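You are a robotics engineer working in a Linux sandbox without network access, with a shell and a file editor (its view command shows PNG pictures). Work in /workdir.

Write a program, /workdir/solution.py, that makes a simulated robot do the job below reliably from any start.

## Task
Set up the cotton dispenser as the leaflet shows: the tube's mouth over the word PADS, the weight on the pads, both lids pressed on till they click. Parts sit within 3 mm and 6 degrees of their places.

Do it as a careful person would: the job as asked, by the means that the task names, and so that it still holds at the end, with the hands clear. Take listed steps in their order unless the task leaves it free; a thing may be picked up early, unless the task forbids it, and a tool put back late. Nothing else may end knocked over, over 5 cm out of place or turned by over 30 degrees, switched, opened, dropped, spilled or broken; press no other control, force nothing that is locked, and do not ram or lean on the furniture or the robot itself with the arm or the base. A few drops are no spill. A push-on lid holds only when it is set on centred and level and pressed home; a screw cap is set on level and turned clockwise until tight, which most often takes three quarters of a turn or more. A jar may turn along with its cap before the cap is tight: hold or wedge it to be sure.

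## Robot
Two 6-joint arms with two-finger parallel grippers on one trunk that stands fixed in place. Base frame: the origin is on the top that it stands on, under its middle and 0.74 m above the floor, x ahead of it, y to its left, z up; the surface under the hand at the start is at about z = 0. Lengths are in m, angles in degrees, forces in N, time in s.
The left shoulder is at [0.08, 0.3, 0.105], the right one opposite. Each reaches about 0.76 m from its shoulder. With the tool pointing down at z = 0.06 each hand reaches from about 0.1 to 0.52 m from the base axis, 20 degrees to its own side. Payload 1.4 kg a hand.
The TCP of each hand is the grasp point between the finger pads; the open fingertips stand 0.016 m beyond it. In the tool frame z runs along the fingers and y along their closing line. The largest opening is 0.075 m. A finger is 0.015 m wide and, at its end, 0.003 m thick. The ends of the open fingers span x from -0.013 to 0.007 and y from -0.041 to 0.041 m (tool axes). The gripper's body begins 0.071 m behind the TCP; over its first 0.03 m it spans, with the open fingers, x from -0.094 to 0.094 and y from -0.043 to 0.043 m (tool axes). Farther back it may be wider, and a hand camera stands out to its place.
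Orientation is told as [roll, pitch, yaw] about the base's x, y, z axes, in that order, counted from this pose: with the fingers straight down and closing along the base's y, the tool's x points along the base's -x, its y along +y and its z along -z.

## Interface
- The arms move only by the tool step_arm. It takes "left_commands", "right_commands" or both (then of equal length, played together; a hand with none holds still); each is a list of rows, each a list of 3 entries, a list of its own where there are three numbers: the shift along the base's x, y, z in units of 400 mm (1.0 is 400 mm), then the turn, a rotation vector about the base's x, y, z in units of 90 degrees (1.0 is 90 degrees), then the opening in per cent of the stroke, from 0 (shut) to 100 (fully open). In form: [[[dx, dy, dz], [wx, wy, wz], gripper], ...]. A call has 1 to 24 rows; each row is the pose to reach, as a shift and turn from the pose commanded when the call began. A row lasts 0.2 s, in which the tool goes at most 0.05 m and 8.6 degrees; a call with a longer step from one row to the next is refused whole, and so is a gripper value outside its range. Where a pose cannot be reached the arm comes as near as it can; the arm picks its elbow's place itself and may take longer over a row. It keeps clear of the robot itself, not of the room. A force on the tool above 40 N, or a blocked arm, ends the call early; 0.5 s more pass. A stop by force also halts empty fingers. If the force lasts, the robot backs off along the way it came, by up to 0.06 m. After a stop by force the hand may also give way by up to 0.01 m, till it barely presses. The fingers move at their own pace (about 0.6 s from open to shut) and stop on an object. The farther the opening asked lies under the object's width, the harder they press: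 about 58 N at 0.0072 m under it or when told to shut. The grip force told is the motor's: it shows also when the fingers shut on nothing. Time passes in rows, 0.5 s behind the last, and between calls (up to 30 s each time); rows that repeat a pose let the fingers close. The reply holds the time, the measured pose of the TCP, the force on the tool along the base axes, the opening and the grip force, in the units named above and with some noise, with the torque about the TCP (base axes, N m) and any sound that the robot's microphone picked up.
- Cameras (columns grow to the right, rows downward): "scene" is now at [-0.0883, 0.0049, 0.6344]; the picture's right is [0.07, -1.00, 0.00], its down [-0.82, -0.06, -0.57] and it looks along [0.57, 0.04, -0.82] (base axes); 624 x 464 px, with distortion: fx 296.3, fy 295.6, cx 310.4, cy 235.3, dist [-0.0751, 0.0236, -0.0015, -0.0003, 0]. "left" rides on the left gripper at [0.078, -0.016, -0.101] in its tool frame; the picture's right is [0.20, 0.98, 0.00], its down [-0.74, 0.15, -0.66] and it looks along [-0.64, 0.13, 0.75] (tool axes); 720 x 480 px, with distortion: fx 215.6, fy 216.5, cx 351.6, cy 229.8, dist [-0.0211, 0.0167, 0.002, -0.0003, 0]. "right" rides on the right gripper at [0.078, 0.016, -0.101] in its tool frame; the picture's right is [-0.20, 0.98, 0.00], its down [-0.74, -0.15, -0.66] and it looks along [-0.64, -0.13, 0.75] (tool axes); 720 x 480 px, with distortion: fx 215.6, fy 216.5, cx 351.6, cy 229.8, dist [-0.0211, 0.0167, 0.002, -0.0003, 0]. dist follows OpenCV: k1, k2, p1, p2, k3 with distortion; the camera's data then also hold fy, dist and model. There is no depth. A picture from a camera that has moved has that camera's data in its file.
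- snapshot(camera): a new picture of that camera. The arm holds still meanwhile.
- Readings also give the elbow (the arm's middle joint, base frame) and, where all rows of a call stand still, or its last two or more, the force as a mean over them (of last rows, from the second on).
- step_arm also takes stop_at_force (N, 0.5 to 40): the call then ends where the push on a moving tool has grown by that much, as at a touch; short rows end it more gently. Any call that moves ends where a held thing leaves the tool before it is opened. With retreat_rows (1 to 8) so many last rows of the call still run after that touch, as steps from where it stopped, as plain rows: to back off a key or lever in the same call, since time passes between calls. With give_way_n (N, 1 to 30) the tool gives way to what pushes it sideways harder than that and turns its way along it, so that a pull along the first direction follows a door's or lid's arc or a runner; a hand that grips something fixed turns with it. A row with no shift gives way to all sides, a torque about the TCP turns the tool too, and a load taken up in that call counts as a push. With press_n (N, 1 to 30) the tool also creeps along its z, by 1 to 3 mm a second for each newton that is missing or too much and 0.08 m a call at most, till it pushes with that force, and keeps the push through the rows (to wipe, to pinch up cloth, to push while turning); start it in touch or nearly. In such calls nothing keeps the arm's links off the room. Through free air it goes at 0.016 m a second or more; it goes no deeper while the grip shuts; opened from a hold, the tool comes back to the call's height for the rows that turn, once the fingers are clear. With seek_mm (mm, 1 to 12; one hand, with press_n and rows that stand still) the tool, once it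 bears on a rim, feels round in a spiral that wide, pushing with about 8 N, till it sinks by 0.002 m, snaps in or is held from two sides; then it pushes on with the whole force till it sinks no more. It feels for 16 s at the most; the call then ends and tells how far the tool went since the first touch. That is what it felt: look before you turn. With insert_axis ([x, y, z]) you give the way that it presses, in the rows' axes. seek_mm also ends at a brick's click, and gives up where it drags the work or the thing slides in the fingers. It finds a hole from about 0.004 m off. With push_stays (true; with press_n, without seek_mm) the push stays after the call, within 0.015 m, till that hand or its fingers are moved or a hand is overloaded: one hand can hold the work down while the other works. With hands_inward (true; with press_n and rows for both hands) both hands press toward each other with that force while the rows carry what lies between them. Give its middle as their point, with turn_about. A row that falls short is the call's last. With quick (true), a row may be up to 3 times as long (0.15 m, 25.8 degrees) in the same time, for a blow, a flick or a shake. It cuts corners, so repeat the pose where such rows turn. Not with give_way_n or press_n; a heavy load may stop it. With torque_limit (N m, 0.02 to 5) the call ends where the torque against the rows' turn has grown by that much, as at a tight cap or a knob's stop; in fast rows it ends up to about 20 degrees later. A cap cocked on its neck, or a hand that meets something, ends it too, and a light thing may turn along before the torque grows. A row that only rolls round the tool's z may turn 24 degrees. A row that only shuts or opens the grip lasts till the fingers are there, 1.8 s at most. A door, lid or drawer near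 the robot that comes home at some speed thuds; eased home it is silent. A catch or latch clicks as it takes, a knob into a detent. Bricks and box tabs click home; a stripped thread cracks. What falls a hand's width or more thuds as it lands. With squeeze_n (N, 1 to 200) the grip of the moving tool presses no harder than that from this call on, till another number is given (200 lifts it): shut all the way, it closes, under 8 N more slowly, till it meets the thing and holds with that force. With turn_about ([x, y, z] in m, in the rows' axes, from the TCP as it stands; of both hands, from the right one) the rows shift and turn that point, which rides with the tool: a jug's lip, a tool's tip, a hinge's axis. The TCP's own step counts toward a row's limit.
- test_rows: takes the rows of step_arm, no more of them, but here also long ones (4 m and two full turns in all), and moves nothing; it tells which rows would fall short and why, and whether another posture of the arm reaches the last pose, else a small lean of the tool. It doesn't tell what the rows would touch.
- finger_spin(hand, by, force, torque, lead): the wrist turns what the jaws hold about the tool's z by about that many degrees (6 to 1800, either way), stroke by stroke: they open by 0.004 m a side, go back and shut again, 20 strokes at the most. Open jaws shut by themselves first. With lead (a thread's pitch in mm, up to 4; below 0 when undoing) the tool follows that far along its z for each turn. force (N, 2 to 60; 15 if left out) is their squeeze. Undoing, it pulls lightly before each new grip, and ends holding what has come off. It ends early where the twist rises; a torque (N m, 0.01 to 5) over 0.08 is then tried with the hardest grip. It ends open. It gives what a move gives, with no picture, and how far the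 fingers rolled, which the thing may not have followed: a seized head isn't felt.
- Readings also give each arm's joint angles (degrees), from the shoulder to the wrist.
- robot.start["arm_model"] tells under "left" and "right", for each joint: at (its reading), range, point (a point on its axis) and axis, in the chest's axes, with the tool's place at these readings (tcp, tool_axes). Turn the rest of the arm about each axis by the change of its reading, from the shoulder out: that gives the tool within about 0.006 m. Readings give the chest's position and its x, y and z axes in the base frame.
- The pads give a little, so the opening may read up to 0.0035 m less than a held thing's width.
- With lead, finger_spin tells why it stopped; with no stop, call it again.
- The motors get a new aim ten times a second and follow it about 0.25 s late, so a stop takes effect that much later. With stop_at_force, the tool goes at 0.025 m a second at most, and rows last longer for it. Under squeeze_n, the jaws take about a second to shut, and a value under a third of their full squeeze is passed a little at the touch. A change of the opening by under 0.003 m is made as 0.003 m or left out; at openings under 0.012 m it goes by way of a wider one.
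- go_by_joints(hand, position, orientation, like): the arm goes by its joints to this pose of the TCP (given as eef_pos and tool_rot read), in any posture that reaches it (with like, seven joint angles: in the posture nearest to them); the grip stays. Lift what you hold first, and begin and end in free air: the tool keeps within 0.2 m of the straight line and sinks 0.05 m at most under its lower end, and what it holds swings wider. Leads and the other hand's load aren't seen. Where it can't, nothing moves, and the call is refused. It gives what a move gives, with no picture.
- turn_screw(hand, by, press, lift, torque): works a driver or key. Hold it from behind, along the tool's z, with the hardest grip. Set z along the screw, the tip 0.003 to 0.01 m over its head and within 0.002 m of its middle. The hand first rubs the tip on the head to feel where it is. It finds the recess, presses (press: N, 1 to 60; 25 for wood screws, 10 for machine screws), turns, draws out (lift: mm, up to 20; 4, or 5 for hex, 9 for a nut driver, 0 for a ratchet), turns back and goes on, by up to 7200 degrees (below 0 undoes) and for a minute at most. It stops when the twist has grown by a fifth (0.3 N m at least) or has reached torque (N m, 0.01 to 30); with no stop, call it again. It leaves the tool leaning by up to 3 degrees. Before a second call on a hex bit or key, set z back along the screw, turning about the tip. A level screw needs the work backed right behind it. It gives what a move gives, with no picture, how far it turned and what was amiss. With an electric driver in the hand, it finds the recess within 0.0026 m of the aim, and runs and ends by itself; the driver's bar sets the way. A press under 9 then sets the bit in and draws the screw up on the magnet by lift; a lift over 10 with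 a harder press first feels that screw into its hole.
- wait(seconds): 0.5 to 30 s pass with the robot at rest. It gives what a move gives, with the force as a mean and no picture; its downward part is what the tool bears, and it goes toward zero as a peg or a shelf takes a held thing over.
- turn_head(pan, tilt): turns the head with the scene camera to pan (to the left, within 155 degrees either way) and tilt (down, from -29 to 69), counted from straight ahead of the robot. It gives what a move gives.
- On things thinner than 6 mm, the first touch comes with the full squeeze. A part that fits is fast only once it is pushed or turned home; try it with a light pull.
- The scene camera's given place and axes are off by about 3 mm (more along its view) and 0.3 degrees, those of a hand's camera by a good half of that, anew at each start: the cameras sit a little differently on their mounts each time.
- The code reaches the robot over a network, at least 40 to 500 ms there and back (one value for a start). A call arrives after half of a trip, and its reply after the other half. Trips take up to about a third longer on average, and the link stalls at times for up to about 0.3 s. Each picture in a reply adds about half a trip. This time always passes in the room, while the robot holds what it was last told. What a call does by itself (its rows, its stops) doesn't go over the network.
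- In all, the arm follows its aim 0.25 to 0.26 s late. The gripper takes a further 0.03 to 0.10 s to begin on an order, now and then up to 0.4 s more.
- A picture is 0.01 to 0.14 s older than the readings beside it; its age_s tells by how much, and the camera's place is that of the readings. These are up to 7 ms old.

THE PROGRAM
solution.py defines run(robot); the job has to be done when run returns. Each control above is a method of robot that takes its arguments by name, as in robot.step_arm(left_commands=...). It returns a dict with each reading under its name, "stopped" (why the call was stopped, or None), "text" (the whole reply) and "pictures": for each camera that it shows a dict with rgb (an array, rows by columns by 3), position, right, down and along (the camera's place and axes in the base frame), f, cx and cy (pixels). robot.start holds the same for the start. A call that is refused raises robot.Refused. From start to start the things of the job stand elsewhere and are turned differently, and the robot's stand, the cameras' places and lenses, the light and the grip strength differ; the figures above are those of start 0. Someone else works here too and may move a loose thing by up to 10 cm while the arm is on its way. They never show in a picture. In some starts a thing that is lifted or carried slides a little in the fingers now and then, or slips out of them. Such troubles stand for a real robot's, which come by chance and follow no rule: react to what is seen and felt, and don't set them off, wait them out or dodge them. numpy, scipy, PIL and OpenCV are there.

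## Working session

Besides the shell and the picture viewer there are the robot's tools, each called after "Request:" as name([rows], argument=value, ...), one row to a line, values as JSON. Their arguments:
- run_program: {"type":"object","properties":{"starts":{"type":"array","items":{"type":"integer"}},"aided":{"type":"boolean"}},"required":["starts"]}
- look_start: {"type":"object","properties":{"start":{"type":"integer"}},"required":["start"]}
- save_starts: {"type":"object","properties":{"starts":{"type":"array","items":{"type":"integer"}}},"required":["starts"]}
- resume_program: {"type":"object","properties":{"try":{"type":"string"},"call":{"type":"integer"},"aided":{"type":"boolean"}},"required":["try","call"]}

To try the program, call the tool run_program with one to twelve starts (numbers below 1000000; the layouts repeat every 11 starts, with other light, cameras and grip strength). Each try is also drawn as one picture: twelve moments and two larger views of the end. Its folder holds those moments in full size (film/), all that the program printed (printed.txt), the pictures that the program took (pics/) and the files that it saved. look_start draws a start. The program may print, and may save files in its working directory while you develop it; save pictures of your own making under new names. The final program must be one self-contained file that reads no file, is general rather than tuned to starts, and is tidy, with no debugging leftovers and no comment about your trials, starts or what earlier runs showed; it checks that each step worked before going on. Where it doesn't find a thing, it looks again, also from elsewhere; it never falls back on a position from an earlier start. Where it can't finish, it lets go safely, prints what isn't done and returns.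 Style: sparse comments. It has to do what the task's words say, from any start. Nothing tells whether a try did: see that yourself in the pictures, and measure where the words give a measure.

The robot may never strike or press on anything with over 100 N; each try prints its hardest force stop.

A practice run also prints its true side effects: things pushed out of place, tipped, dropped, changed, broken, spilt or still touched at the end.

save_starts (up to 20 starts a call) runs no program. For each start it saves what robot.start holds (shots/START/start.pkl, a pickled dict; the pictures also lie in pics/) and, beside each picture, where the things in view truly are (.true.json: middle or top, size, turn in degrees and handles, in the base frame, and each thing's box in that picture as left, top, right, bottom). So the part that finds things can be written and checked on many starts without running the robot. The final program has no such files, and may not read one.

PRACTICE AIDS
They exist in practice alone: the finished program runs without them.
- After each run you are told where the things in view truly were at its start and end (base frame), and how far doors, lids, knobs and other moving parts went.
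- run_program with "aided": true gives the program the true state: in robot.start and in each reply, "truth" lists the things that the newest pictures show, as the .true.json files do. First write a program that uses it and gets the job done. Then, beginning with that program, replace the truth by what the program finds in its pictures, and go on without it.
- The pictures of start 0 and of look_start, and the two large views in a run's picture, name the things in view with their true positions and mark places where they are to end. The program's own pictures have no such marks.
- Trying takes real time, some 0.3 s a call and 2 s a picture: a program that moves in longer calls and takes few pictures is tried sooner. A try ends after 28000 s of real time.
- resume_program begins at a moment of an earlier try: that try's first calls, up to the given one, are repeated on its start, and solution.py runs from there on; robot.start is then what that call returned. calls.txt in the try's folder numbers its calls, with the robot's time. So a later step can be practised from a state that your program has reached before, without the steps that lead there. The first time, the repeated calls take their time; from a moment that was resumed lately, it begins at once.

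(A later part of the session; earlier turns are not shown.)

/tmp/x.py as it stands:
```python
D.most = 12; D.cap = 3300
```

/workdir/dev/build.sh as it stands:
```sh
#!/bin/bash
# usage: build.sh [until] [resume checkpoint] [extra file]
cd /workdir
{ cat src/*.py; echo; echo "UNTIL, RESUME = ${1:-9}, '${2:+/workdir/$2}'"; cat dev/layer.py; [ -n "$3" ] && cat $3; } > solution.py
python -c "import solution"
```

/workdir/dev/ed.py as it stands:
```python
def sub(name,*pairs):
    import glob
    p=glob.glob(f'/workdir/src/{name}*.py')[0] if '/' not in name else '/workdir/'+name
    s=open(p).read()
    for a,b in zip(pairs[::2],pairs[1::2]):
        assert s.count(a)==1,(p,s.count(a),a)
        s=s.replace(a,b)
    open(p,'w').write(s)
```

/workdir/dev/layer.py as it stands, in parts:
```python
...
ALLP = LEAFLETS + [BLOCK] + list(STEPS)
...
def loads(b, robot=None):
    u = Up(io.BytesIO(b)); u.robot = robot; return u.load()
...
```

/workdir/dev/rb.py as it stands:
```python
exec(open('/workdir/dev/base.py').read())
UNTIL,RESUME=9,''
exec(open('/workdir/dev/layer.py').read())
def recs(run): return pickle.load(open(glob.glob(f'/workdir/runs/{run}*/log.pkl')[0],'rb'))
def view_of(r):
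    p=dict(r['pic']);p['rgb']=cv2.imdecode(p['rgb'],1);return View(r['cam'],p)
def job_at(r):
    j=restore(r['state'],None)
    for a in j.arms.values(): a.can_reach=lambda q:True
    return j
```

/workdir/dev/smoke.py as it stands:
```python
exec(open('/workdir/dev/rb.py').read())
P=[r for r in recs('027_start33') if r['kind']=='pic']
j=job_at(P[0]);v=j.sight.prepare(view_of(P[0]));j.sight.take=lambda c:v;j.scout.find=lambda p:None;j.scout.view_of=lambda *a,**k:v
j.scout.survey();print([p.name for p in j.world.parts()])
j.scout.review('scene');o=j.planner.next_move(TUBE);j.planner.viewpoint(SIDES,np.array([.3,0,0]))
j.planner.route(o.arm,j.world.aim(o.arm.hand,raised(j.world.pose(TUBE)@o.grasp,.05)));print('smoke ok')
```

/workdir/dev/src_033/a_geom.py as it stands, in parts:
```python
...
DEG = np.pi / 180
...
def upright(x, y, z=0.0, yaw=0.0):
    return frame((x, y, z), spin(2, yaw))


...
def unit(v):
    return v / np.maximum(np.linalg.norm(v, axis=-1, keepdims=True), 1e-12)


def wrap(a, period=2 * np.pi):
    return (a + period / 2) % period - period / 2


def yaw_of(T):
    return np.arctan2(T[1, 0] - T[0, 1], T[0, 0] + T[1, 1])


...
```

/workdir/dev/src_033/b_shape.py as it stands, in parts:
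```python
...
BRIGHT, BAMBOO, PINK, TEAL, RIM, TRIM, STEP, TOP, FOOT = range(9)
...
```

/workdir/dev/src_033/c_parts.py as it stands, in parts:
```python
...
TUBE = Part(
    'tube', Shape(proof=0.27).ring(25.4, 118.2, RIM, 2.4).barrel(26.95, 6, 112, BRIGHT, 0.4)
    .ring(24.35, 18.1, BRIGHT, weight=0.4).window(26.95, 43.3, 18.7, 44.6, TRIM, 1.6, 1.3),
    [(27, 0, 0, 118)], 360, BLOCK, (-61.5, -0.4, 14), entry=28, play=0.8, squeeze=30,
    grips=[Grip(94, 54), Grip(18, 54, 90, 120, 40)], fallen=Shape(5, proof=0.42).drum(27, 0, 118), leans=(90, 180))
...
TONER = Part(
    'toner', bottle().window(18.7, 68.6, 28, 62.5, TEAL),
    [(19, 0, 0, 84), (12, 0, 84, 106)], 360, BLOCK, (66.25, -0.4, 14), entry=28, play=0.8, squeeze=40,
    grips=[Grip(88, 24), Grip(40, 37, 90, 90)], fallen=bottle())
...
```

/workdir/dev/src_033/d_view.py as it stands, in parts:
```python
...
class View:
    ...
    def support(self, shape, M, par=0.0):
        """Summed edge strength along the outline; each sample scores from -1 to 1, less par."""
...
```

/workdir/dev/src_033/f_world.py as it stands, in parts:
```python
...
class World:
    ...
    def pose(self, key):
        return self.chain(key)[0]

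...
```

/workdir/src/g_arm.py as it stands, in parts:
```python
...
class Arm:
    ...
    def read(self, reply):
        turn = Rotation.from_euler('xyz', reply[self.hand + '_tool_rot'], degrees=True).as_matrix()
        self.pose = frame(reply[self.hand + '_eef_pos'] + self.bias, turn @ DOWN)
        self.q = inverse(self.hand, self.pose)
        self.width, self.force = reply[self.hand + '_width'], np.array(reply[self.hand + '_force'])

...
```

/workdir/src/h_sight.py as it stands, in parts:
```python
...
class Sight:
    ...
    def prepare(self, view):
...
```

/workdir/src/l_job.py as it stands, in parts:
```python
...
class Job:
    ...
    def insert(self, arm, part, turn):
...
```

```bash
cd /workdir && python dev/o6.py 400 4 033_67:286:toner 033_67:288:toner 033_67:299:toner 033_67:309:toner
```

```text
(no output)
```

View /workdir/v/a.png

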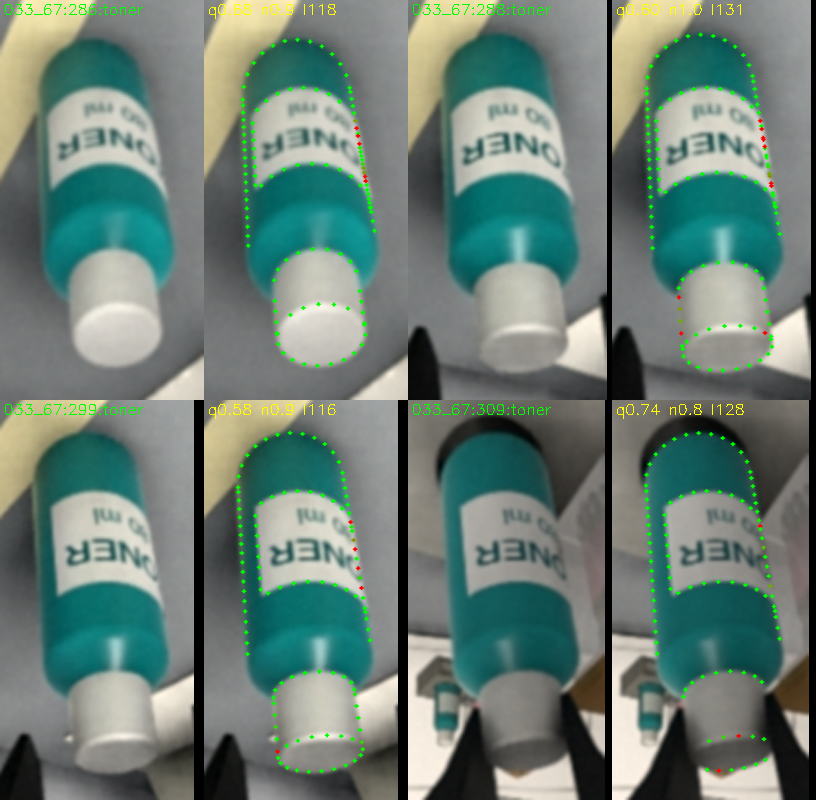

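```bash
cd /workdir && cat dev/par.py; nproc; cat > dev/v2.py <<'EOF'
# margin of the true facing over the best wrong one
exec(open('dev/rb.py').read())
from multiprocessing import Pool
def one(d):
    run=d.split('/')[-1];R=recs(run);out=[]
    for k,r in enumerate(R):
        if r['kind']=='pic': pic=r;j=None
        if r['kind']=='obs' and r['res'] and ALLP[r['part']] in (TUBE,TONER) and pic['cam']!='scene':
            p=ALLP[r['part']];M=r['after']
            if np.linalg.norm(M[:3,3])>.36: continue
            if j is None: j=job_at(pic);v=j.sight.prepare(view_of(pic))
            t=loads(pic['truth']).get(p)
            if p not in j.world.value or isinstance(j.world.parent[p],Part) or not t or t['n']!=pic['n']: continue
            if abs(wrap(yaw_of(j.world.pose(v.name)@M)-t['yaw']*DEG))>8*DEG: out.append((p.name,-99,run,pic['n'],0,0));continue
            a=np.arange(-12,348,6)
            s=np.array([v.support(p.shape,M@upright(0,0,0,x*DEG),.4) for x in a])
            w=(a>18)&(a<342)
            out.append((p.name,round(s[:5].max()-s[w].max(),1),run,pic['n'],int(a[w][s[w].argmax()]),int(j.world.parent[p] is not None)))
    return out
if __name__=='__main__':
    cv2.setNumThreads(1)
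    ds=sorted(sum([glob.glob(f'/workdir/runs/{n}_*') for n in sys.argv[1:]],[]))
    O=sum(Pool(8).map(one,ds),[])
    for n in ('tube','toner'):
        o=sorted([x[1:] for x in O if x[0]==n]);print(n,len(o),np.percentile([x[0] for x in o],[1,5,25,50]));print([(float(x[0]),*x[1:]) for x in o[:12]])
EOF
export OMP_NUM_THREADS=1 OPENBLAS_NUM_THREADS=1; time python dev/v2.py 030 032 033
python - <<'EOF'
import sys
sys.path.insert(0,'dev')
from ed import sub
sub('d_', """        seen &= (E[:, 9] != FOOT) | ((ray * E[:, 6:9]).sum(1) < 0)
""", """        seen &= (E[:, 9] != FOOT) | ((ray * E[:, 6:9]).sum(1) < 0)
        seen &= (E[:, 9] != TEAL) | (np.abs((unit(across) * E[:, 6:9]).sum(1)) > 0.25)
""")
EOF
python dev/v2.py 030 032 033
```

```text
def m_block(p):
    s=Shape(6).rect(102,p['hy'],28,TOP,cut=6).rect(102,p['hy'],p['z0'],cut=6,weight=.3).solid(102,p['hy'],0,28)
    s.ring(p['r1'],28,BRIGHT,at=(p['x1'],p['y']),sign=-1).rect(p['h2'],p['h2'],28,BRIGHT,at=(p['x2'],p['y']),sign=-1).ring(p['r3'],28,BRIGHT,at=(p['x3'],p['y']),sign=-1)
    s.line((-92,-p['hy']-.2,p['l1']),(92,-p['hy']-.2,p['l1']),(0,0,1),BRIGHT,weight=.5).line((-92,-p['hy']-.2,p['l0']),(92,-p['hy']-.2,p['l0']),(0,0,-1),BRIGHT,weight=.5)
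    return s
def m_tube(p):
    s=Shape(5).ring(p['rim'],p['h'],RIM,2.4).barrel(p['r'],6,112,BRIGHT,.5).ring(p['rf'],p['zf'],BRIGHT,weight=.5)
    s.spacing=4
    return s.window(p['rw'],p['arc'],p['w0'],p['w1'],TRIM,1.6)
def m_pads(p): return Shape().cylinder(p['r'],p['z0'],p['h'],foot=.7)
def m_weight(p):
    s=Shape(3).ring(p['r'],p['z'],STEP).solid(p['r'],0,p['z']-1,p['z'])
    return s.ring(p['rk'],p['h'],weight=.5).solid(p['rk'],0,p['h']-1,p['h']).solid(5.5,0,p['z'],p['h']-1)
def m_rlid(p): return Shape(3,BAMBOO).cylinder(p['r'],p['z0'],p['z1']).cylinder(p['rk'],p['z1'],p['h'],.4,.5).cylinder(p['rp'],0,p['z0'],.3)
def m_slid(p):
    return Shape(3,BAMBOO).rect(p['r'],p['r'],p['z1'],TOP).rect(p['r'],p['r'],p['z0']).solid(p['r'],p['r'],p['z0'],p['z1']).cylinder(p['rk'],p['z1'],p['h'],.4,.5).rect(p['rp'],p['rp'],0,weight=.3).solid(p['rp'],p['rp'],0,p['z0'])
def m_jar(p): return Shape(6).rect(p['rim'],p['rim'],p['h'],RIM,1.8).barrel(p['r'],5,84,BRIGHT,.5,True).rect(p['rf'],p['rf'],p['zf'],BRIGHT,weight=.5)
def m_buds(p): return Shape(3).ring(p['r'],p['z0'],PINK,rise=-1).ring(p['r'],p['z1'],PINK,rise=1).barrel(p['r'],p['z0'],p['z1'],PINK).solid(p['r'],0,3,70)
def m_toner(p):
    s=Shape().ring(p['r'],p['z0'],TEAL).barrel(p['r'],3,p['zs']-2,TEAL).solid(p['r'],0,p['z0'],p['zs']).cylinder(p['rk'],p['zk'],p['h'])
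    return s.window(p['r']+.1,p['arc'],p['w0'],p['w1'],TEAL)
PAR={'dispenser block':(m_block,dict(hy=46,z0=0,x1=-61.5,r1=27.8,x2=6.4,h2=24.9,x3=66.3,r3=19.8,y=0,l0=6,l1=22.3)),
'pad tube':(m_tube,dict(rim=25.6,h=118,r=27,rf=24.4,zf=18,rw=27,arc=43.3,w0=18.6,w1=44.5)),
'cotton pad stack':(m_pads,dict(r=22.5,z0=0,h=66)),
'steel weight':(m_weight,dict(r=22.6,z=7.3,rk=6.7,h=23)),
'round bamboo lid':(m_rlid,dict(r=27,z0=7.5,z1=15,rk=8,h=27.7,rp=21.6)),
'square bud jar':(m_jar,dict(rim=22.7,h=88,r=23.8,rf=21,zf=5.5)),
'cotton bud sheaf':(m_buds,dict(r=17.6,z0=22.5,z1=51.5)),
'square bamboo lid':(m_slid,dict(r=24,z0=7.5,z1=15,rk=8,h=27.7,rp=19.5)),
'toner bottle':(m_toner,dict(r=19,z0=1,zs=76,rk=11.8,zk=86,h=106,arc=55,w0=27.7,w1=54.7))}
2
tube 311 [ 4.    6.55 12.35 14.6 ]
[(2.5, '033_start68', 29, 336, 0), (3.9, '030_start46', 38, 336, 0), (3.9, '032_start57', 29, 336, 0), (3.9, '033_start68', 54, 330, 1), (4.9, '033_start68', 31, 336, 0), (5.0, '033_start68', 51, 330, 1), (5.0, '033_start68', 64, 330, 1), (5.2, '032_start57', 31, 336, 0), (5.2, '033_start68', 48, 336, 1), (5.3, '032_start57', 51, 336, 1), (5.6, '030_start46', 6, 264, 0), (5.8, '033_start68', 78, 330, 1)]
toner 296 [-99.  -26.7   2.4   4.2]
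[(-99.0, '030_start41', 17, 0, 0), (-99.0, '030_start44', 19, 0, 0), (-99.0, '030_start46', 17, 0, 0), (-99.0, '030_start46', 20, 0, 0), (-99.0, '030_start46', 26, 0, 0), (-99.0, '032_start56', 17, 0, 0), (-99.0, '032_start59', 17, 0, 0), (-99.0, '032_start63', 17, 0, 0), (-99.0, '033_start67', 288, 0, 0), (-99.0, '033_start68', 17, 0, 0), (-99.0, '033_start68', 20, 0, 0), (-99.0, '033_start69', 17, 0, 0)]
tube 311 [ 4.    6.55 12.35 14.6 ]
[(2.5, '033_start68', 29, 336, 0), (3.9, '030_start46', 38, 336, 0), (3.9, '032_start57', 29, 336, 0), (3.9, '033_start68', 54, 330, 1), (4.9, '033_start68', 31, 336, 0), (5.0, '033_start68', 51, 330, 1), (5.0, '033_start68', 64, 330, 1), (5.2, '032_start57', 31, 336, 0), (5.2, '033_start68', 48, 336, 1), (5.3, '032_start57', 51, 336, 1), (5.6, '030_start46', 6, 264, 0), (5.8, '033_start68', 78, 330, 1)]
toner 296 [-99.   -25.5    3.58   4.3 ]
[(-99.0, '030_start41', 17, 0, 0), (-99.0, '030_start44', 19, 0, 0), (-99.0, '030_start46', 17, 0, 0), (-99.0, '030_start46', 20, 0, 0), (-99.0, '030_start46', 26, 0, 0), (-99.0, '032_start56', 17, 0, 0), (-99.0, '032_start59', 17, 0, 0), (-99.0, '032_start63', 17, 0, 0), (-99.0, '033_start67', 288, 0, 0), (-99.0, '033_start68', 17, 0, 0), (-99.0, '033_start68', 20, 0, 0), (-99.0, '033_start69', 17, 0, 0)]
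real	1m20.738s
user	2m28.222s
sys	0m2.932s
```

```bash
cd /workdir && python - <<'EOF'
s=open('dev/v2.py').read()
s=s.replace("for n in ('tube','toner'):","for n in ('toner',):").replace("in (TUBE,TONER) and","in (TONER,) and").replace("Pool(8)","Pool(2)")
s=s.replace("out.append((p.name,-99,run,pic['n'],0,0))","out.append((p.name,-99,run,pic['n'],round(wrap(yaw_of(j.world.pose(v.name)@M)-t['yaw']*DEG)/DEG),0))")
s=s.replace("print([(float(x[0]),*x[1:]) for x in o[:12]])","print([(x[1][-2:],*x[2:4]) for x in o if x[0]<-90]);print([(float(x[0]),*x[1:]) for x in o if x[0]>-90][:22])")
open('dev/v2.py','w').write(s)
EOF
export OMP_NUM_THREADS=1 OPENBLAS_NUM_THREADS=1; python dev/v2.py 030 032 033
```

```text
toner 296 [-99.   -25.5    3.58   4.3 ]
[('41', 17, -24), ('44', 19, -24), ('46', 17, -17), ('46', 20, -16), ('46', 26, -16), ('56', 17, -79), ('59', 17, 22), ('63', 17, -55), ('67', 288, 34), ('68', 17, -19), ('68', 20, -9), ('69', 17, -55), ('69', 17, 11), ('70', 19, 17), ('78', 19, -58)]
[(-1.0, '032_start64', 17, 336, 0), (-0.6, '032_start60', 19, 30, 0), (-0.6, '033_start72', 17, 336, 0), (-0.5, '033_start69', 31, 330, 0), (0.0, '030_start42', 19, 336, 0), (-0.0, '030_start49', 17, 24, 0), (-0.0, '033_start71', 17, 24, 0), (0.0, '033_start75', 17, 336, 0), (0.1, '032_start61', 17, 330, 0), (0.3, '030_start43', 17, 336, 0), (0.5, '032_start57', 20, 30, 0), (1.0, '032_start65', 31, 330, 0), (1.9, '030_start46', 17, 336, 0), (1.9, '033_start76', 17, 336, 0), (2.1, '030_start47', 17, 336, 0), (2.1, '032_start61', 26, 330, 0), (2.1, '033_start78', 19, 324, 0), (2.2, '032_start56', 17, 330, 0), (2.3, '032_start63', 29, 24, 0), (2.3, '033_start67', 26, 318, 0), (2.4, '030_start45', 19, 324, 0), (2.6, '033_start73', 58, 330, 0)]
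```

```bash
cd /workdir && dev/build.sh 9 "" /tmp/x.py && python dev/smoke.py && awk 'length>125' src/*.py
```

```text
['leaflet', 'leaflet', 'block', 'toner', 'bud sheaf', 'round lid', 'square lid', 'pad stack', 'tube', 'weight']
smoke ok
```

Request:
run_program(starts=[73,74,79,80,81,82,83,84,85,86,87,88], aided=true)

```text
start 73: the program ran to its end; ended at 942 s after 476 calls; force stops 0; side effects: none; picture: runs/034_start73/film.png
truly, at the start (base frame, m): dispenser block middle [0.26, 0.273, 0.014], turned -98.0 degrees; pad tube middle [0.423, 0.445, 0.059], turned -75.0 degrees; cotton pad stack middle [0.443, 0.526, 0.033], turned -89.0 degrees; steel weight middle [0.136, 0.383, 0.012], turned -62.0 degrees; square bud jar middle [0.377, 0.034, 0.044], turned -82.0 degrees; cotton bud sheaf middle [0.157, -0.078, 0.037], turned -119.0 degrees; toner bottle middle [0.365, -0.134, 0.053], turned -108.0 degrees; round bamboo lid middle [0.231, 0.459, 0.014], turned -114.0 degrees; square bamboo lid middle [0.12, 0.003, 0.014], turned -80.0 degrees; wipe drawer middle [0.395, -0.222, 0.015], turned -89.0 degrees; green unit frame middle [0.338, -0.405, 0.059], turned -90.0 degrees; wipe drawer middle [0.235, -0.31, 0.015], turned -88.0 degrees; wipe drawer middle [0.24, -0.22, 0.015], turned -92.0 degrees; drawer unit leaflet middle [0.549, -0.495, 0.133], turned -90.0 degrees
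truly, at the end (base frame, m): dispenser block middle [0.26, 0.273, 0.014], turned -98.0 degrees; pad tube middle [0.269, 0.335, 0.073], turned -99.0 degrees; cotton pad stack middle [0.269, 0.334, 0.065], turned -112.0 degrees; steel weight middle [0.268, 0.335, 0.109], turned -131.0 degrees; square bud jar middle [0.259, 0.268, 0.058], turned -7.0 degrees; cotton bud sheaf middle [0.259, 0.267, 0.056], turned -7.0 degrees; toner bottle middle [0.251, 0.208, 0.067], turned -97.0 degrees; round bamboo lid middle [0.269, 0.335, 0.139], turned -95.0 degrees; square bamboo lid middle [0.259, 0.268, 0.109], turned -7.0 degrees
Setback: the left arm fell short.
Setback: the left arm fell short.

start 74: the program ran to its end; ended at 631 s after 379 calls; force stops 0; side effects: none; picture: runs/034_start74/film.png
truly, at the start (base frame, m): dispenser block middle [0.297, 0.122, 0.014], turned -59.0 degrees; pad tube middle [0.36, 0.294, 0.059], turned -78.0 degrees; cotton pad stack middle [0.325, 0.404, 0.033], turned -63.0 degrees; steel weight middle [0.256, 0.283, 0.012], turned -93.0 degrees; square bud jar middle [0.472, -0.101, 0.044], turned -97.0 degrees; cotton bud sheaf middle [0.314, -0.282, 0.037], turned -113.0 degrees; toner bottle middle [0.454, -0.233, 0.053], turned -85.0 degrees; round bamboo lid middle [0.166, 0.307, 0.014], turned -82.0 degrees; square bamboo lid middle [0.333, -0.173, 0.014], turned -52.0 degrees; wipe drawer middle [0.445, -0.372, 0.015], turned -89.0 degrees; wipe drawer middle [0.29, -0.37, 0.015], turned -92.0 degrees; dispenser leaflet middle [0.556, 0.182, 0.133], turned -89.0 degrees; wipe drawer middle [0.285, -0.46, 0.015], turned -88.0 degrees; green unit frame middle [0.388, -0.555, 0.059], turned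 -90.0 degrees; drawer unit leaflet middle [0.599, -0.645, 0.133], turned -90.0 degrees
truly, at the end (base frame, m): dispenser block middle [0.297, 0.122, 0.014], turned -59.0 degrees; pad tube middle [0.265, 0.175, 0.073], turned -60.0 degrees; cotton pad stack middle [0.265, 0.175, 0.065], turned -98.0 degrees; steel weight middle [0.264, 0.175, 0.109], turned -131.0 degrees; square bud jar middle [0.3, 0.118, 0.058], turned 32.0 degrees; cotton bud sheaf middle [0.3, 0.117, 0.056], turned -22.0 degrees; toner bottle middle [0.33, 0.065, 0.067], turned -60.0 degrees; round bamboo lid middle [0.265, 0.175, 0.139], turned -172.0 degrees; square bamboo lid middle [0.3, 0.118, 0.109], turned -58.0 degrees

start 79: the program ran to its end; ended at 769 s after 398 calls; force stops 0; side effects: none; picture: runs/034_start79/film.png
truly, at the start (base frame, m): dispenser block middle [0.321, 0.108, 0.014], turned -58.0 degrees; pad tube middle [0.283, 0.283, 0.059], turned -20.0 degrees; cotton pad stack middle [0.27, 0.399, 0.033], turned -83.0 degrees; steel weight middle [0.18, 0.232, 0.012], turned -78.0 degrees; square bud jar middle [0.403, -0.173, 0.044], turned -67.0 degrees; cotton bud sheaf middle [0.342, -0.294, 0.037], turned -120.0 degrees; toner bottle middle [0.454, -0.24, 0.053], turned -91.0 degrees; round bamboo lid middle [0.182, 0.365, 0.014], turned -102.0 degrees; square bamboo lid middle [0.172, -0.106, 0.014], turned -106.0 degrees; wipe drawer middle [0.445, -0.372, 0.015], turned -89.0 degrees; wipe drawer middle [0.29, -0.37, 0.015], turned -92.0 degrees; wipe drawer middle [0.285, -0.46, 0.015], turned -88.0 degrees; green unit frame middle [0.388, -0.555, 0.059], turned -90.0 degrees; dispenser leaflet middle [0.582, 0.02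, 0.133], turned -90.0 degrees; drawer unit leaflet middle [0.599, -0.645, 0.133], turned -90.0 degrees
truly, at the end (base frame, m): dispenser block middle [0.321, 0.108, 0.014], turned -58.0 degrees; pad tube middle [0.288, 0.16, 0.073], turned -58.0 degrees; cotton pad stack middle [0.289, 0.16, 0.065], turned 166.0 degrees; steel weight middle [0.287, 0.161, 0.109], turned -106.0 degrees; square bud jar middle [0.325, 0.103, 0.058], turned 33.0 degrees; cotton bud sheaf middle [0.325, 0.103, 0.056], turned -29.0 degrees; toner bottle middle [0.356, 0.051, 0.067], turned -59.0 degrees; round bamboo lid middle [0.288, 0.16, 0.14], turned 169.0 degrees; square bamboo lid middle [0.325, 0.103, 0.109], turned 33.0 degrees
Setback: the jar is not where it was.
Setback: the jar is not where it was.

start 80: the program ran to its end; ended at 776 s after 359 calls; force stops 0; side effects: none; picture: runs/034_start80/film.png
truly, at the start (base frame, m): dispenser block middle [0.342, 0.216, 0.014], turned -88.0 degrees; pad tube middle [0.39, 0.401, 0.059], turned -28.0 degrees; cotton pad stack middle [0.475, 0.393, 0.033], turned -104.0 degrees; steel weight middle [0.186, 0.322, 0.012], turned -54.0 degrees; square bud jar middle [0.358, -0.143, 0.044], turned -87.0 degrees; cotton bud sheaf middle [0.236, -0.147, 0.037], turned -112.0 degrees; toner bottle middle [0.483, -0.199, 0.053], turned -84.0 degrees; square bamboo lid middle [0.25, 0.011, 0.014], turned -84.0 degrees; wipe drawer middle [0.445, -0.272, 0.015], turned -89.0 degrees; wipe drawer middle [0.29, -0.27, 0.015], turned -92.0 degrees; wipe drawer middle [0.285, -0.36, 0.015], turned -88.0 degrees; green unit frame middle [0.388, -0.455, 0.059], turned -90.0 degrees; dispenser leaflet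 middle [0.548, 0.113, 0.133], turned -85.0 degrees; drawer unit leaflet middle [0.599, -0.545, 0.133], turned -90.0 degrees
truly, at the end (base frame, m): dispenser block middle [0.342, 0.216, 0.014], turned -88.0 degrees; pad tube middle [0.34, 0.278, 0.073], turned -88.0 degrees; cotton pad stack middle [0.34, 0.279, 0.065], turned -66.0 degrees; steel weight middle [0.34, 0.279, 0.109], turned -104.0 degrees; square bud jar middle [0.343, 0.21, 0.058], turned -88.0 degrees; cotton bud sheaf middle [0.34, 0.209, 0.056], turned -68.0 degrees; toner bottle middle [0.343, 0.151, 0.067], turned -89.0 degrees; round bamboo lid middle [0.34, 0.278, 0.139], turned -157.0 degrees; square bamboo lid middle [0.343, 0.21, 0.109], turned 2.0 degrees

start 81: the program ran to its end; ended at 735 s after 389 calls; force stops 0; side effects: none; picture: runs/034_start81/film.png
truly, at the start (base frame, m): dispenser block middle [0.376, 0.125, 0.014], turned -66.0 degrees; pad tube middle [0.397, 0.295, 0.059], turned -47.0 degrees; cotton pad stack middle [0.335, 0.408, 0.033], turned -104.0 degrees; steel weight middle [0.178, 0.172, 0.012], turned -69.0 degrees; square bud jar middle [0.392, -0.145, 0.044], turned -131.0 degrees; cotton bud sheaf middle [0.263, -0.163, 0.037], turned -111.0 degrees; toner bottle middle [0.442, -0.278, 0.053], turned -95.0 degrees; round bamboo lid middle [0.252, 0.294, 0.014], turned -105.0 degrees; square bamboo lid middle [0.161, -0.125, 0.014], turned -91.0 degrees; wipe drawer middle [0.445, -0.372, 0.015], turned -89.0 degrees; wipe drawer middle [0.29, -0.37, 0.015], turned -92.0 degrees; wipe drawer middle [0.285, -0.46, 0.015], turned -88.0 degrees; dispenser leaflet middle [0.587, 0.097, 0.133], turned -91.0 degrees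; green unit frame middle [0.388, -0.555, 0.059], turned -90.0 degrees; drawer unit leaflet middle [0.599, -0.645, 0.133], turned -90.0 degrees
truly, at the end (base frame, m): dispenser block middle [0.376, 0.125, 0.014], turned -66.0 degrees; pad tube middle [0.35, 0.182, 0.073], turned -66.0 degrees; cotton pad stack middle [0.351, 0.183, 0.065], turned 152.0 degrees; steel weight middle [0.35, 0.182, 0.109], turned -60.0 degrees; square bud jar middle [0.378, 0.12, 0.058], turned -65.0 degrees; cotton bud sheaf middle [0.378, 0.12, 0.056], turned -62.0 degrees; toner bottle middle [0.402, 0.065, 0.067], turned -68.0 degrees; round bamboo lid middle [0.35, 0.182, 0.139], turned -142.0 degrees; square bamboo lid middle [0.379, 0.12, 0.11], turned 25.0 degrees
Setback: the square lid is not where it was.

start 82: the program ran to its end; ended at 649 s after 346 calls; force stops 0; side effects: none; picture: runs/034_start82/film.png
truly, at the start (base frame, m): dispenser block middle [0.335, 0.129, 0.014], turned -97.0 degrees; pad tube middle [0.359, 0.29, 0.059], turned -52.0 degrees; cotton pad stack middle [0.271, 0.336, 0.033], turned -90.0 degrees; steel weight middle [0.164, 0.279, 0.012], turned -51.0 degrees; square bud jar middle [0.344, -0.148, 0.044], turned -88.0 degrees; cotton bud sheaf middle [0.357, -0.246, 0.037], turned -96.0 degrees; toner bottle middle [0.441, -0.25, 0.053], turned -62.0 degrees; square bamboo lid middle [0.142, -0.063, 0.014], turned -90.0 degrees; wipe drawer middle [0.395, -0.372, 0.015], turned -89.0 degrees; wipe drawer middle [0.24, -0.37, 0.015], turned -92.0 degrees; wipe drawer middle [0.235, -0.46, 0.015], turned -88.0 degrees; green unit frame middle [0.338, -0.555, 0.059], turned -90.0 degrees; dispenser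 leaflet middle [0.529, 0.033, 0.133], turned -93.0 degrees; drawer unit leaflet middle [0.549, -0.645, 0.133], turned -90.0 degrees
truly, at the end (base frame, m): dispenser block middle [0.335, 0.129, 0.014], turned -97.0 degrees; pad tube middle [0.342, 0.19, 0.073], turned -97.0 degrees; cotton pad stack middle [0.342, 0.19, 0.065], turned -115.0 degrees; steel weight middle [0.343, 0.191, 0.109], turned -119.0 degrees; square bud jar middle [0.335, 0.122, 0.058], turned -7.0 degrees; cotton bud sheaf middle [0.334, 0.123, 0.056], turned -40.0 degrees; toner bottle middle [0.327, 0.063, 0.067], turned -98.0 degrees; round bamboo lid middle [0.342, 0.19, 0.139], turned -175.0 degrees; square bamboo lid middle [0.335, 0.122, 0.109], turned -7.0 degrees
Setback: the pad stack is not where it was.

start 83: the program ran to its end; ended at 668 s after 383 calls; force stops 0; side effects: none; picture: runs/034_start83/film.png
truly, at the start (base frame, m): dispenser block middle [0.386, 0.102, 0.014], turned -98.0 degrees; pad tube middle [0.376, 0.277, 0.059], turned -47.0 degrees; cotton pad stack middle [0.339, 0.415, 0.033], turned -74.0 degrees; steel weight middle [0.177, 0.238, 0.012], turned -91.0 degrees; square bud jar middle [0.385, -0.144, 0.044], turned -80.0 degrees; cotton bud sheaf middle [0.416, -0.295, 0.037], turned -59.0 degrees; toner bottle middle [0.505, -0.193, 0.053], turned -54.0 degrees; round bamboo lid middle [0.232, 0.362, 0.014], turned -112.0 degrees; square bamboo lid middle [0.28, -0.154, 0.014], turned -54.0 degrees; wipe drawer middle [0.445, -0.372, 0.015], turned -89.0 degrees; wipe drawer middle [0.29, -0.37, 0.015], turned -92.0 degrees; wipe drawer middle [0.285, -0.46, 0.015], turned -88.0 degrees; green unit frame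 middle [0.388, -0.555, 0.059], turned -90.0 degrees; dispenser leaflet middle [0.581, 0.127, 0.133], turned -91.0 degrees; drawer unit leaflet middle [0.599, -0.645, 0.133], turned -90.0 degrees
truly, at the end (base frame, m): dispenser block middle [0.386, 0.102, 0.014], turned -98.0 degrees; pad tube middle [0.394, 0.163, 0.073], turned -98.0 degrees; cotton pad stack middle [0.396, 0.164, 0.065], turned 173.0 degrees; steel weight middle [0.396, 0.163, 0.109], turned -121.0 degrees; square bud jar middle [0.385, 0.096, 0.058], turned -7.0 degrees; cotton bud sheaf middle [0.385, 0.096, 0.056], turned 2.0 degrees; toner bottle middle [0.377, 0.036, 0.067], turned -99.0 degrees; round bamboo lid middle [0.394, 0.163, 0.139], turned -179.0 degrees; square bamboo lid middle [0.385, 0.096, 0.109], turned -7.0 degrees

start 84: the program ran to its end; ended at 719 s after 386 calls; force stops 0; side effects: none; picture: runs/034_start84/film.png
truly, at the start (base frame, m): dispenser block middle [0.26, 0.273, 0.014], turned -98.0 degrees; pad tube middle [0.423, 0.445, 0.059], turned -75.0 degrees; cotton pad stack middle [0.443, 0.526, 0.033], turned -89.0 degrees; steel weight middle [0.136, 0.383, 0.012], turned -62.0 degrees; square bud jar middle [0.377, 0.034, 0.044], turned -82.0 degrees; cotton bud sheaf middle [0.157, -0.078, 0.037], turned -119.0 degrees; toner bottle middle [0.365, -0.134, 0.053], turned -108.0 degrees; round bamboo lid middle [0.231, 0.459, 0.014], turned -114.0 degrees; square bamboo lid middle [0.12, 0.003, 0.014], turned -80.0 degrees; wipe drawer middle [0.395, -0.222, 0.015], turned -89.0 degrees; green unit frame middle [0.338, -0.405, 0.059], turned -90.0 degrees; wipe drawer middle [0.235, -0.31, 0.015], turned -88.0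 degrees; wipe drawer middle [0.24, -0.22, 0.015], turned -92.0 degrees; drawer unit leaflet middle [0.549, -0.495, 0.133], turned -90.0 degrees
truly, at the end (base frame, m): dispenser block middle [0.26, 0.273, 0.014], turned -98.0 degrees; pad tube middle [0.268, 0.335, 0.073], turned -98.0 degrees; cotton pad stack middle [0.268, 0.336, 0.065], turned -110.0 degrees; steel weight middle [0.267, 0.335, 0.109], turned -130.0 degrees; square bud jar middle [0.26, 0.267, 0.058], turned -7.0 degrees; cotton bud sheaf middle [0.26, 0.268, 0.056], turned 2.0 degrees; toner bottle middle [0.251, 0.207, 0.067], turned -98.0 degrees; round bamboo lid middle [0.268, 0.335, 0.139], turned -145.0 degrees; square bamboo lid middle [0.26, 0.267, 0.109], turned -7.0 degrees
Setback: the left arm fell short.
Setback: the left arm fell short.

start 85: the program ran to its end; ended at 585 s after 319 calls; force stops 0; side effects: none; picture: runs/034_start85/film.png
truly, at the start (base frame, m): dispenser block middle [0.297, 0.122, 0.014], turned -59.0 degrees; pad tube middle [0.36, 0.294, 0.059], turned -78.0 degrees; cotton pad stack middle [0.325, 0.404, 0.033], turned -63.0 degrees; steel weight middle [0.256, 0.283, 0.012], turned -93.0 degrees; square bud jar middle [0.472, -0.101, 0.044], turned -97.0 degrees; cotton bud sheaf middle [0.314, -0.282, 0.037], turned -113.0 degrees; toner bottle middle [0.454, -0.233, 0.053], turned -85.0 degrees; round bamboo lid middle [0.166, 0.307, 0.014], turned -82.0 degrees; square bamboo lid middle [0.333, -0.173, 0.014], turned -52.0 degrees; wipe drawer middle [0.445, -0.372, 0.015], turned -89.0 degrees; wipe drawer middle [0.29, -0.37, 0.015], turned -92.0 degrees; dispenser leaflet middle [0.556, 0.182, 0.133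], turned -89.0 degrees; wipe drawer middle [0.285, -0.46, 0.015], turned -88.0 degrees; green unit frame middle [0.388, -0.555, 0.059], turned -90.0 degrees; drawer unit leaflet middle [0.599, -0.645, 0.133], turned -90.0 degrees
truly, at the end (base frame, m): dispenser block middle [0.297, 0.122, 0.014], turned -59.0 degrees; pad tube middle [0.264, 0.175, 0.073], turned -59.0 degrees; cotton pad stack middle [0.265, 0.175, 0.065], turned -100.0 degrees; steel weight middle [0.264, 0.176, 0.109], turned -130.0 degrees; square bud jar middle [0.3, 0.117, 0.058], turned 32.0 degrees; cotton bud sheaf middle [0.299, 0.117, 0.056], turned -29.0 degrees; toner bottle middle [0.33, 0.066, 0.067], turned -60.0 degrees; round bamboo lid middle [0.264, 0.175, 0.139], turned -180.0 degrees; square bamboo lid middle [0.3, 0.117, 0.109], turned -58.0 degrees

start 86: the program ran to its end; ended at 465 s after 216 calls; force stops 0; side effects: none; picture: runs/034_start86/film.png
truly, at the start (base frame, m): dispenser block middle [0.39, 0.106, 0.014], turned -81.0 degrees; pad tube middle [0.458, 0.313, 0.059], turned -52.0 degrees; cotton pad stack middle [0.269, 0.415, 0.033], turned -114.0 degrees; steel weight middle [0.206, 0.197, 0.012], turned -128.0 degrees; square bud jar middle [0.424, -0.131, 0.044], turned -115.0 degrees; cotton bud sheaf middle [0.198, -0.226, 0.037], turned -75.0 degrees; toner bottle middle [0.448, -0.254, 0.053], turned -83.0 degrees; round bamboo lid middle [0.162, 0.31, 0.014], turned -76.0 degrees; square bamboo lid middle [0.255, -0.121, 0.014], turned -101.0 degrees; wipe drawer middle [0.445, -0.372, 0.015], turned -89.0 degrees; wipe drawer middle [0.29, -0.37, 0.015], turned -92.0 degrees; wipe drawer middle [0.285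, -0.46, 0.015], turned -88.0 degrees; green unit frame middle [0.388, -0.555, 0.059], turned -90.0 degrees; dispenser leaflet middle [0.594, 0.025, 0.133], turned -88.0 degrees; drawer unit leaflet middle [0.599, -0.645, 0.133], turned -90.0 degrees
truly, at the end (base frame, m): dispenser block middle [0.39, 0.106, 0.014], turned -81.0 degrees; pad tube middle [0.381, 0.167, 0.073], turned -82.0 degrees; cotton pad stack middle [0.382, 0.167, 0.065], turned 136.0 degrees; steel weight middle [0.207, 0.197, 0.012], turned -132.0 degrees; square bud jar middle [0.424, -0.131, 0.044], turned -115.0 degrees; cotton bud sheaf middle [0.198, -0.226, 0.037], turned -75.0 degrees; toner bottle middle [0.448, -0.254, 0.053], turned -83.0 degrees; round bamboo lid middle [0.162, 0.31, 0.014], turned -76.0 degrees; square bamboo lid middle [0.255, -0.121, 0.014], turned -101.0 degrees
Setback: the left arm was stopped (stopped in row 10 (left hand): the held thing left the tool; the commanded pose is now the measured one).
Setback: the left arm was stopped (stopped in row 6 (left hand): the held thing left the tool; the commanded pose is now the measured one).
Setback: no arm can bring the weight to its place.
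Setback: no arm can bring the weight to its place.
Setback: no arm can bring the weight to its place.
Setback: no arm can bring the weight to its place.
Not done: weight, round lid, jar, bud sheaf, square lid, toner.

start 87: the program ran to its end; ended at 805 s after 388 calls; force stops 0; side effects: none; picture: runs/034_start87/film.png
truly, at the start (base frame, m): dispenser block middle [0.282, 0.125, 0.014], turned -93.0 degrees; pad tube middle [0.407, 0.309, 0.059], turned -85.0 degrees; cotton pad stack middle [0.415, 0.411, 0.033], turned -81.0 degrees; steel weight middle [0.205, 0.303, 0.012], turned -117.0 degrees; square bud jar middle [0.344, -0.14, 0.044], turned -95.0 degrees; cotton bud sheaf middle [0.145, -0.234, 0.037], turned -104.0 degrees; toner bottle middle [0.359, -0.217, 0.053], turned -65.0 degrees; round bamboo lid middle [0.217, 0.417, 0.014], turned -52.0 degrees; square bamboo lid middle [0.199, -0.135, 0.014], turned -54.0 degrees; wipe drawer middle [0.395, -0.322, 0.015], turned -89.0 degrees; wipe drawer middle [0.24, -0.32, 0.015], turned -92.0 degrees; wipe drawer middle [0.235, -0.41, 0.015], turned -88.0 degrees; green unit frame middle [0.338, -0.505, 0.059], turned -90.0 degrees; dispenser leaflet middle [0.525, 0.03, 0.133], turned -97.0 degrees; drawer unit leaflet middle [0.549, -0.595, 0.133], turned -90.0 degrees
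truly, at the end (base frame, m): dispenser block middle [0.282, 0.125, 0.014], turned -93.0 degrees; pad tube middle [0.285, 0.187, 0.073], turned -93.0 degrees; cotton pad stack middle [0.286, 0.186, 0.065], turned -131.0 degrees; steel weight middle [0.285, 0.187, 0.109], turned 173.0 degrees; square bud jar middle [0.282, 0.119, 0.058], turned -3.0 degrees; cotton bud sheaf middle [0.282, 0.12, 0.056], turned -68.0 degrees; toner bottle middle [0.279, 0.059, 0.067], turned -93.0 degrees; round bamboo lid middle [0.285, 0.187, 0.139], turned -138.0 degrees; square bamboo lid middle [0.282, 0.119, 0.109], turned -3.0 degrees
Setback: the jar is not where it was.

start 88: the program ran to its end; ended at 658 s after 360 calls; force stops 0; side effects: none; picture: runs/034_start88/film.png
truly, at the start (base frame, m): dispenser block middle [0.355, 0.114, 0.014], turned -121.0 degrees; pad tube middle [0.324, 0.285, 0.059], turned -24.0 degrees; cotton pad stack middle [0.234, 0.347, 0.033], turned -112.0 degrees; steel weight middle [0.168, 0.183, 0.012], turned -74.0 degrees; square bud jar middle [0.499, -0.148, 0.044], turned -88.0 degrees; cotton bud sheaf middle [0.426, -0.297, 0.037], turned -82.0 degrees; toner bottle middle [0.511, -0.257, 0.053], turned -64.0 degrees; round bamboo lid middle [0.158, 0.347, 0.014], turned -84.0 degrees; square bamboo lid middle [0.207, -0.197, 0.014], turned -89.0 degrees; wipe drawer middle [0.445, -0.372, 0.015], turned -89.0 degrees; wipe drawer middle [0.29, -0.37, 0.015], turned -92.0 degrees; wipe drawer middle [0.285, -0.46, 0.015], turned -88.0 degrees; dispenser leaflet middle [0.595, 0.116, 0.133], turned -93.0 degrees; green unit frame middle [0.388, -0.555, 0.059], turned -90.0 degrees; drawer unit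 leaflet middle [0.599, -0.645, 0.133], turned -90.0 degrees
truly, at the end (base frame, m): dispenser block middle [0.355, 0.114, 0.014], turned -121.0 degrees; pad tube middle [0.386, 0.167, 0.073], turned -122.0 degrees; cotton pad stack middle [0.387, 0.166, 0.065], turned -166.0 degrees; steel weight middle [0.385, 0.166, 0.109], turned -76.0 degrees; square bud jar middle [0.352, 0.108, 0.058], turned -31.0 degrees; cotton bud sheaf middle [0.351, 0.109, 0.056], turned -28.0 degrees; toner bottle middle [0.32, 0.057, 0.067], turned -123.0 degrees; round bamboo lid middle [0.386, 0.167, 0.139], turned 178.0 degrees; square bamboo lid middle [0.352, 0.108, 0.109], turned -31.0 degrees
Setback: the square lid is not where it was.
```

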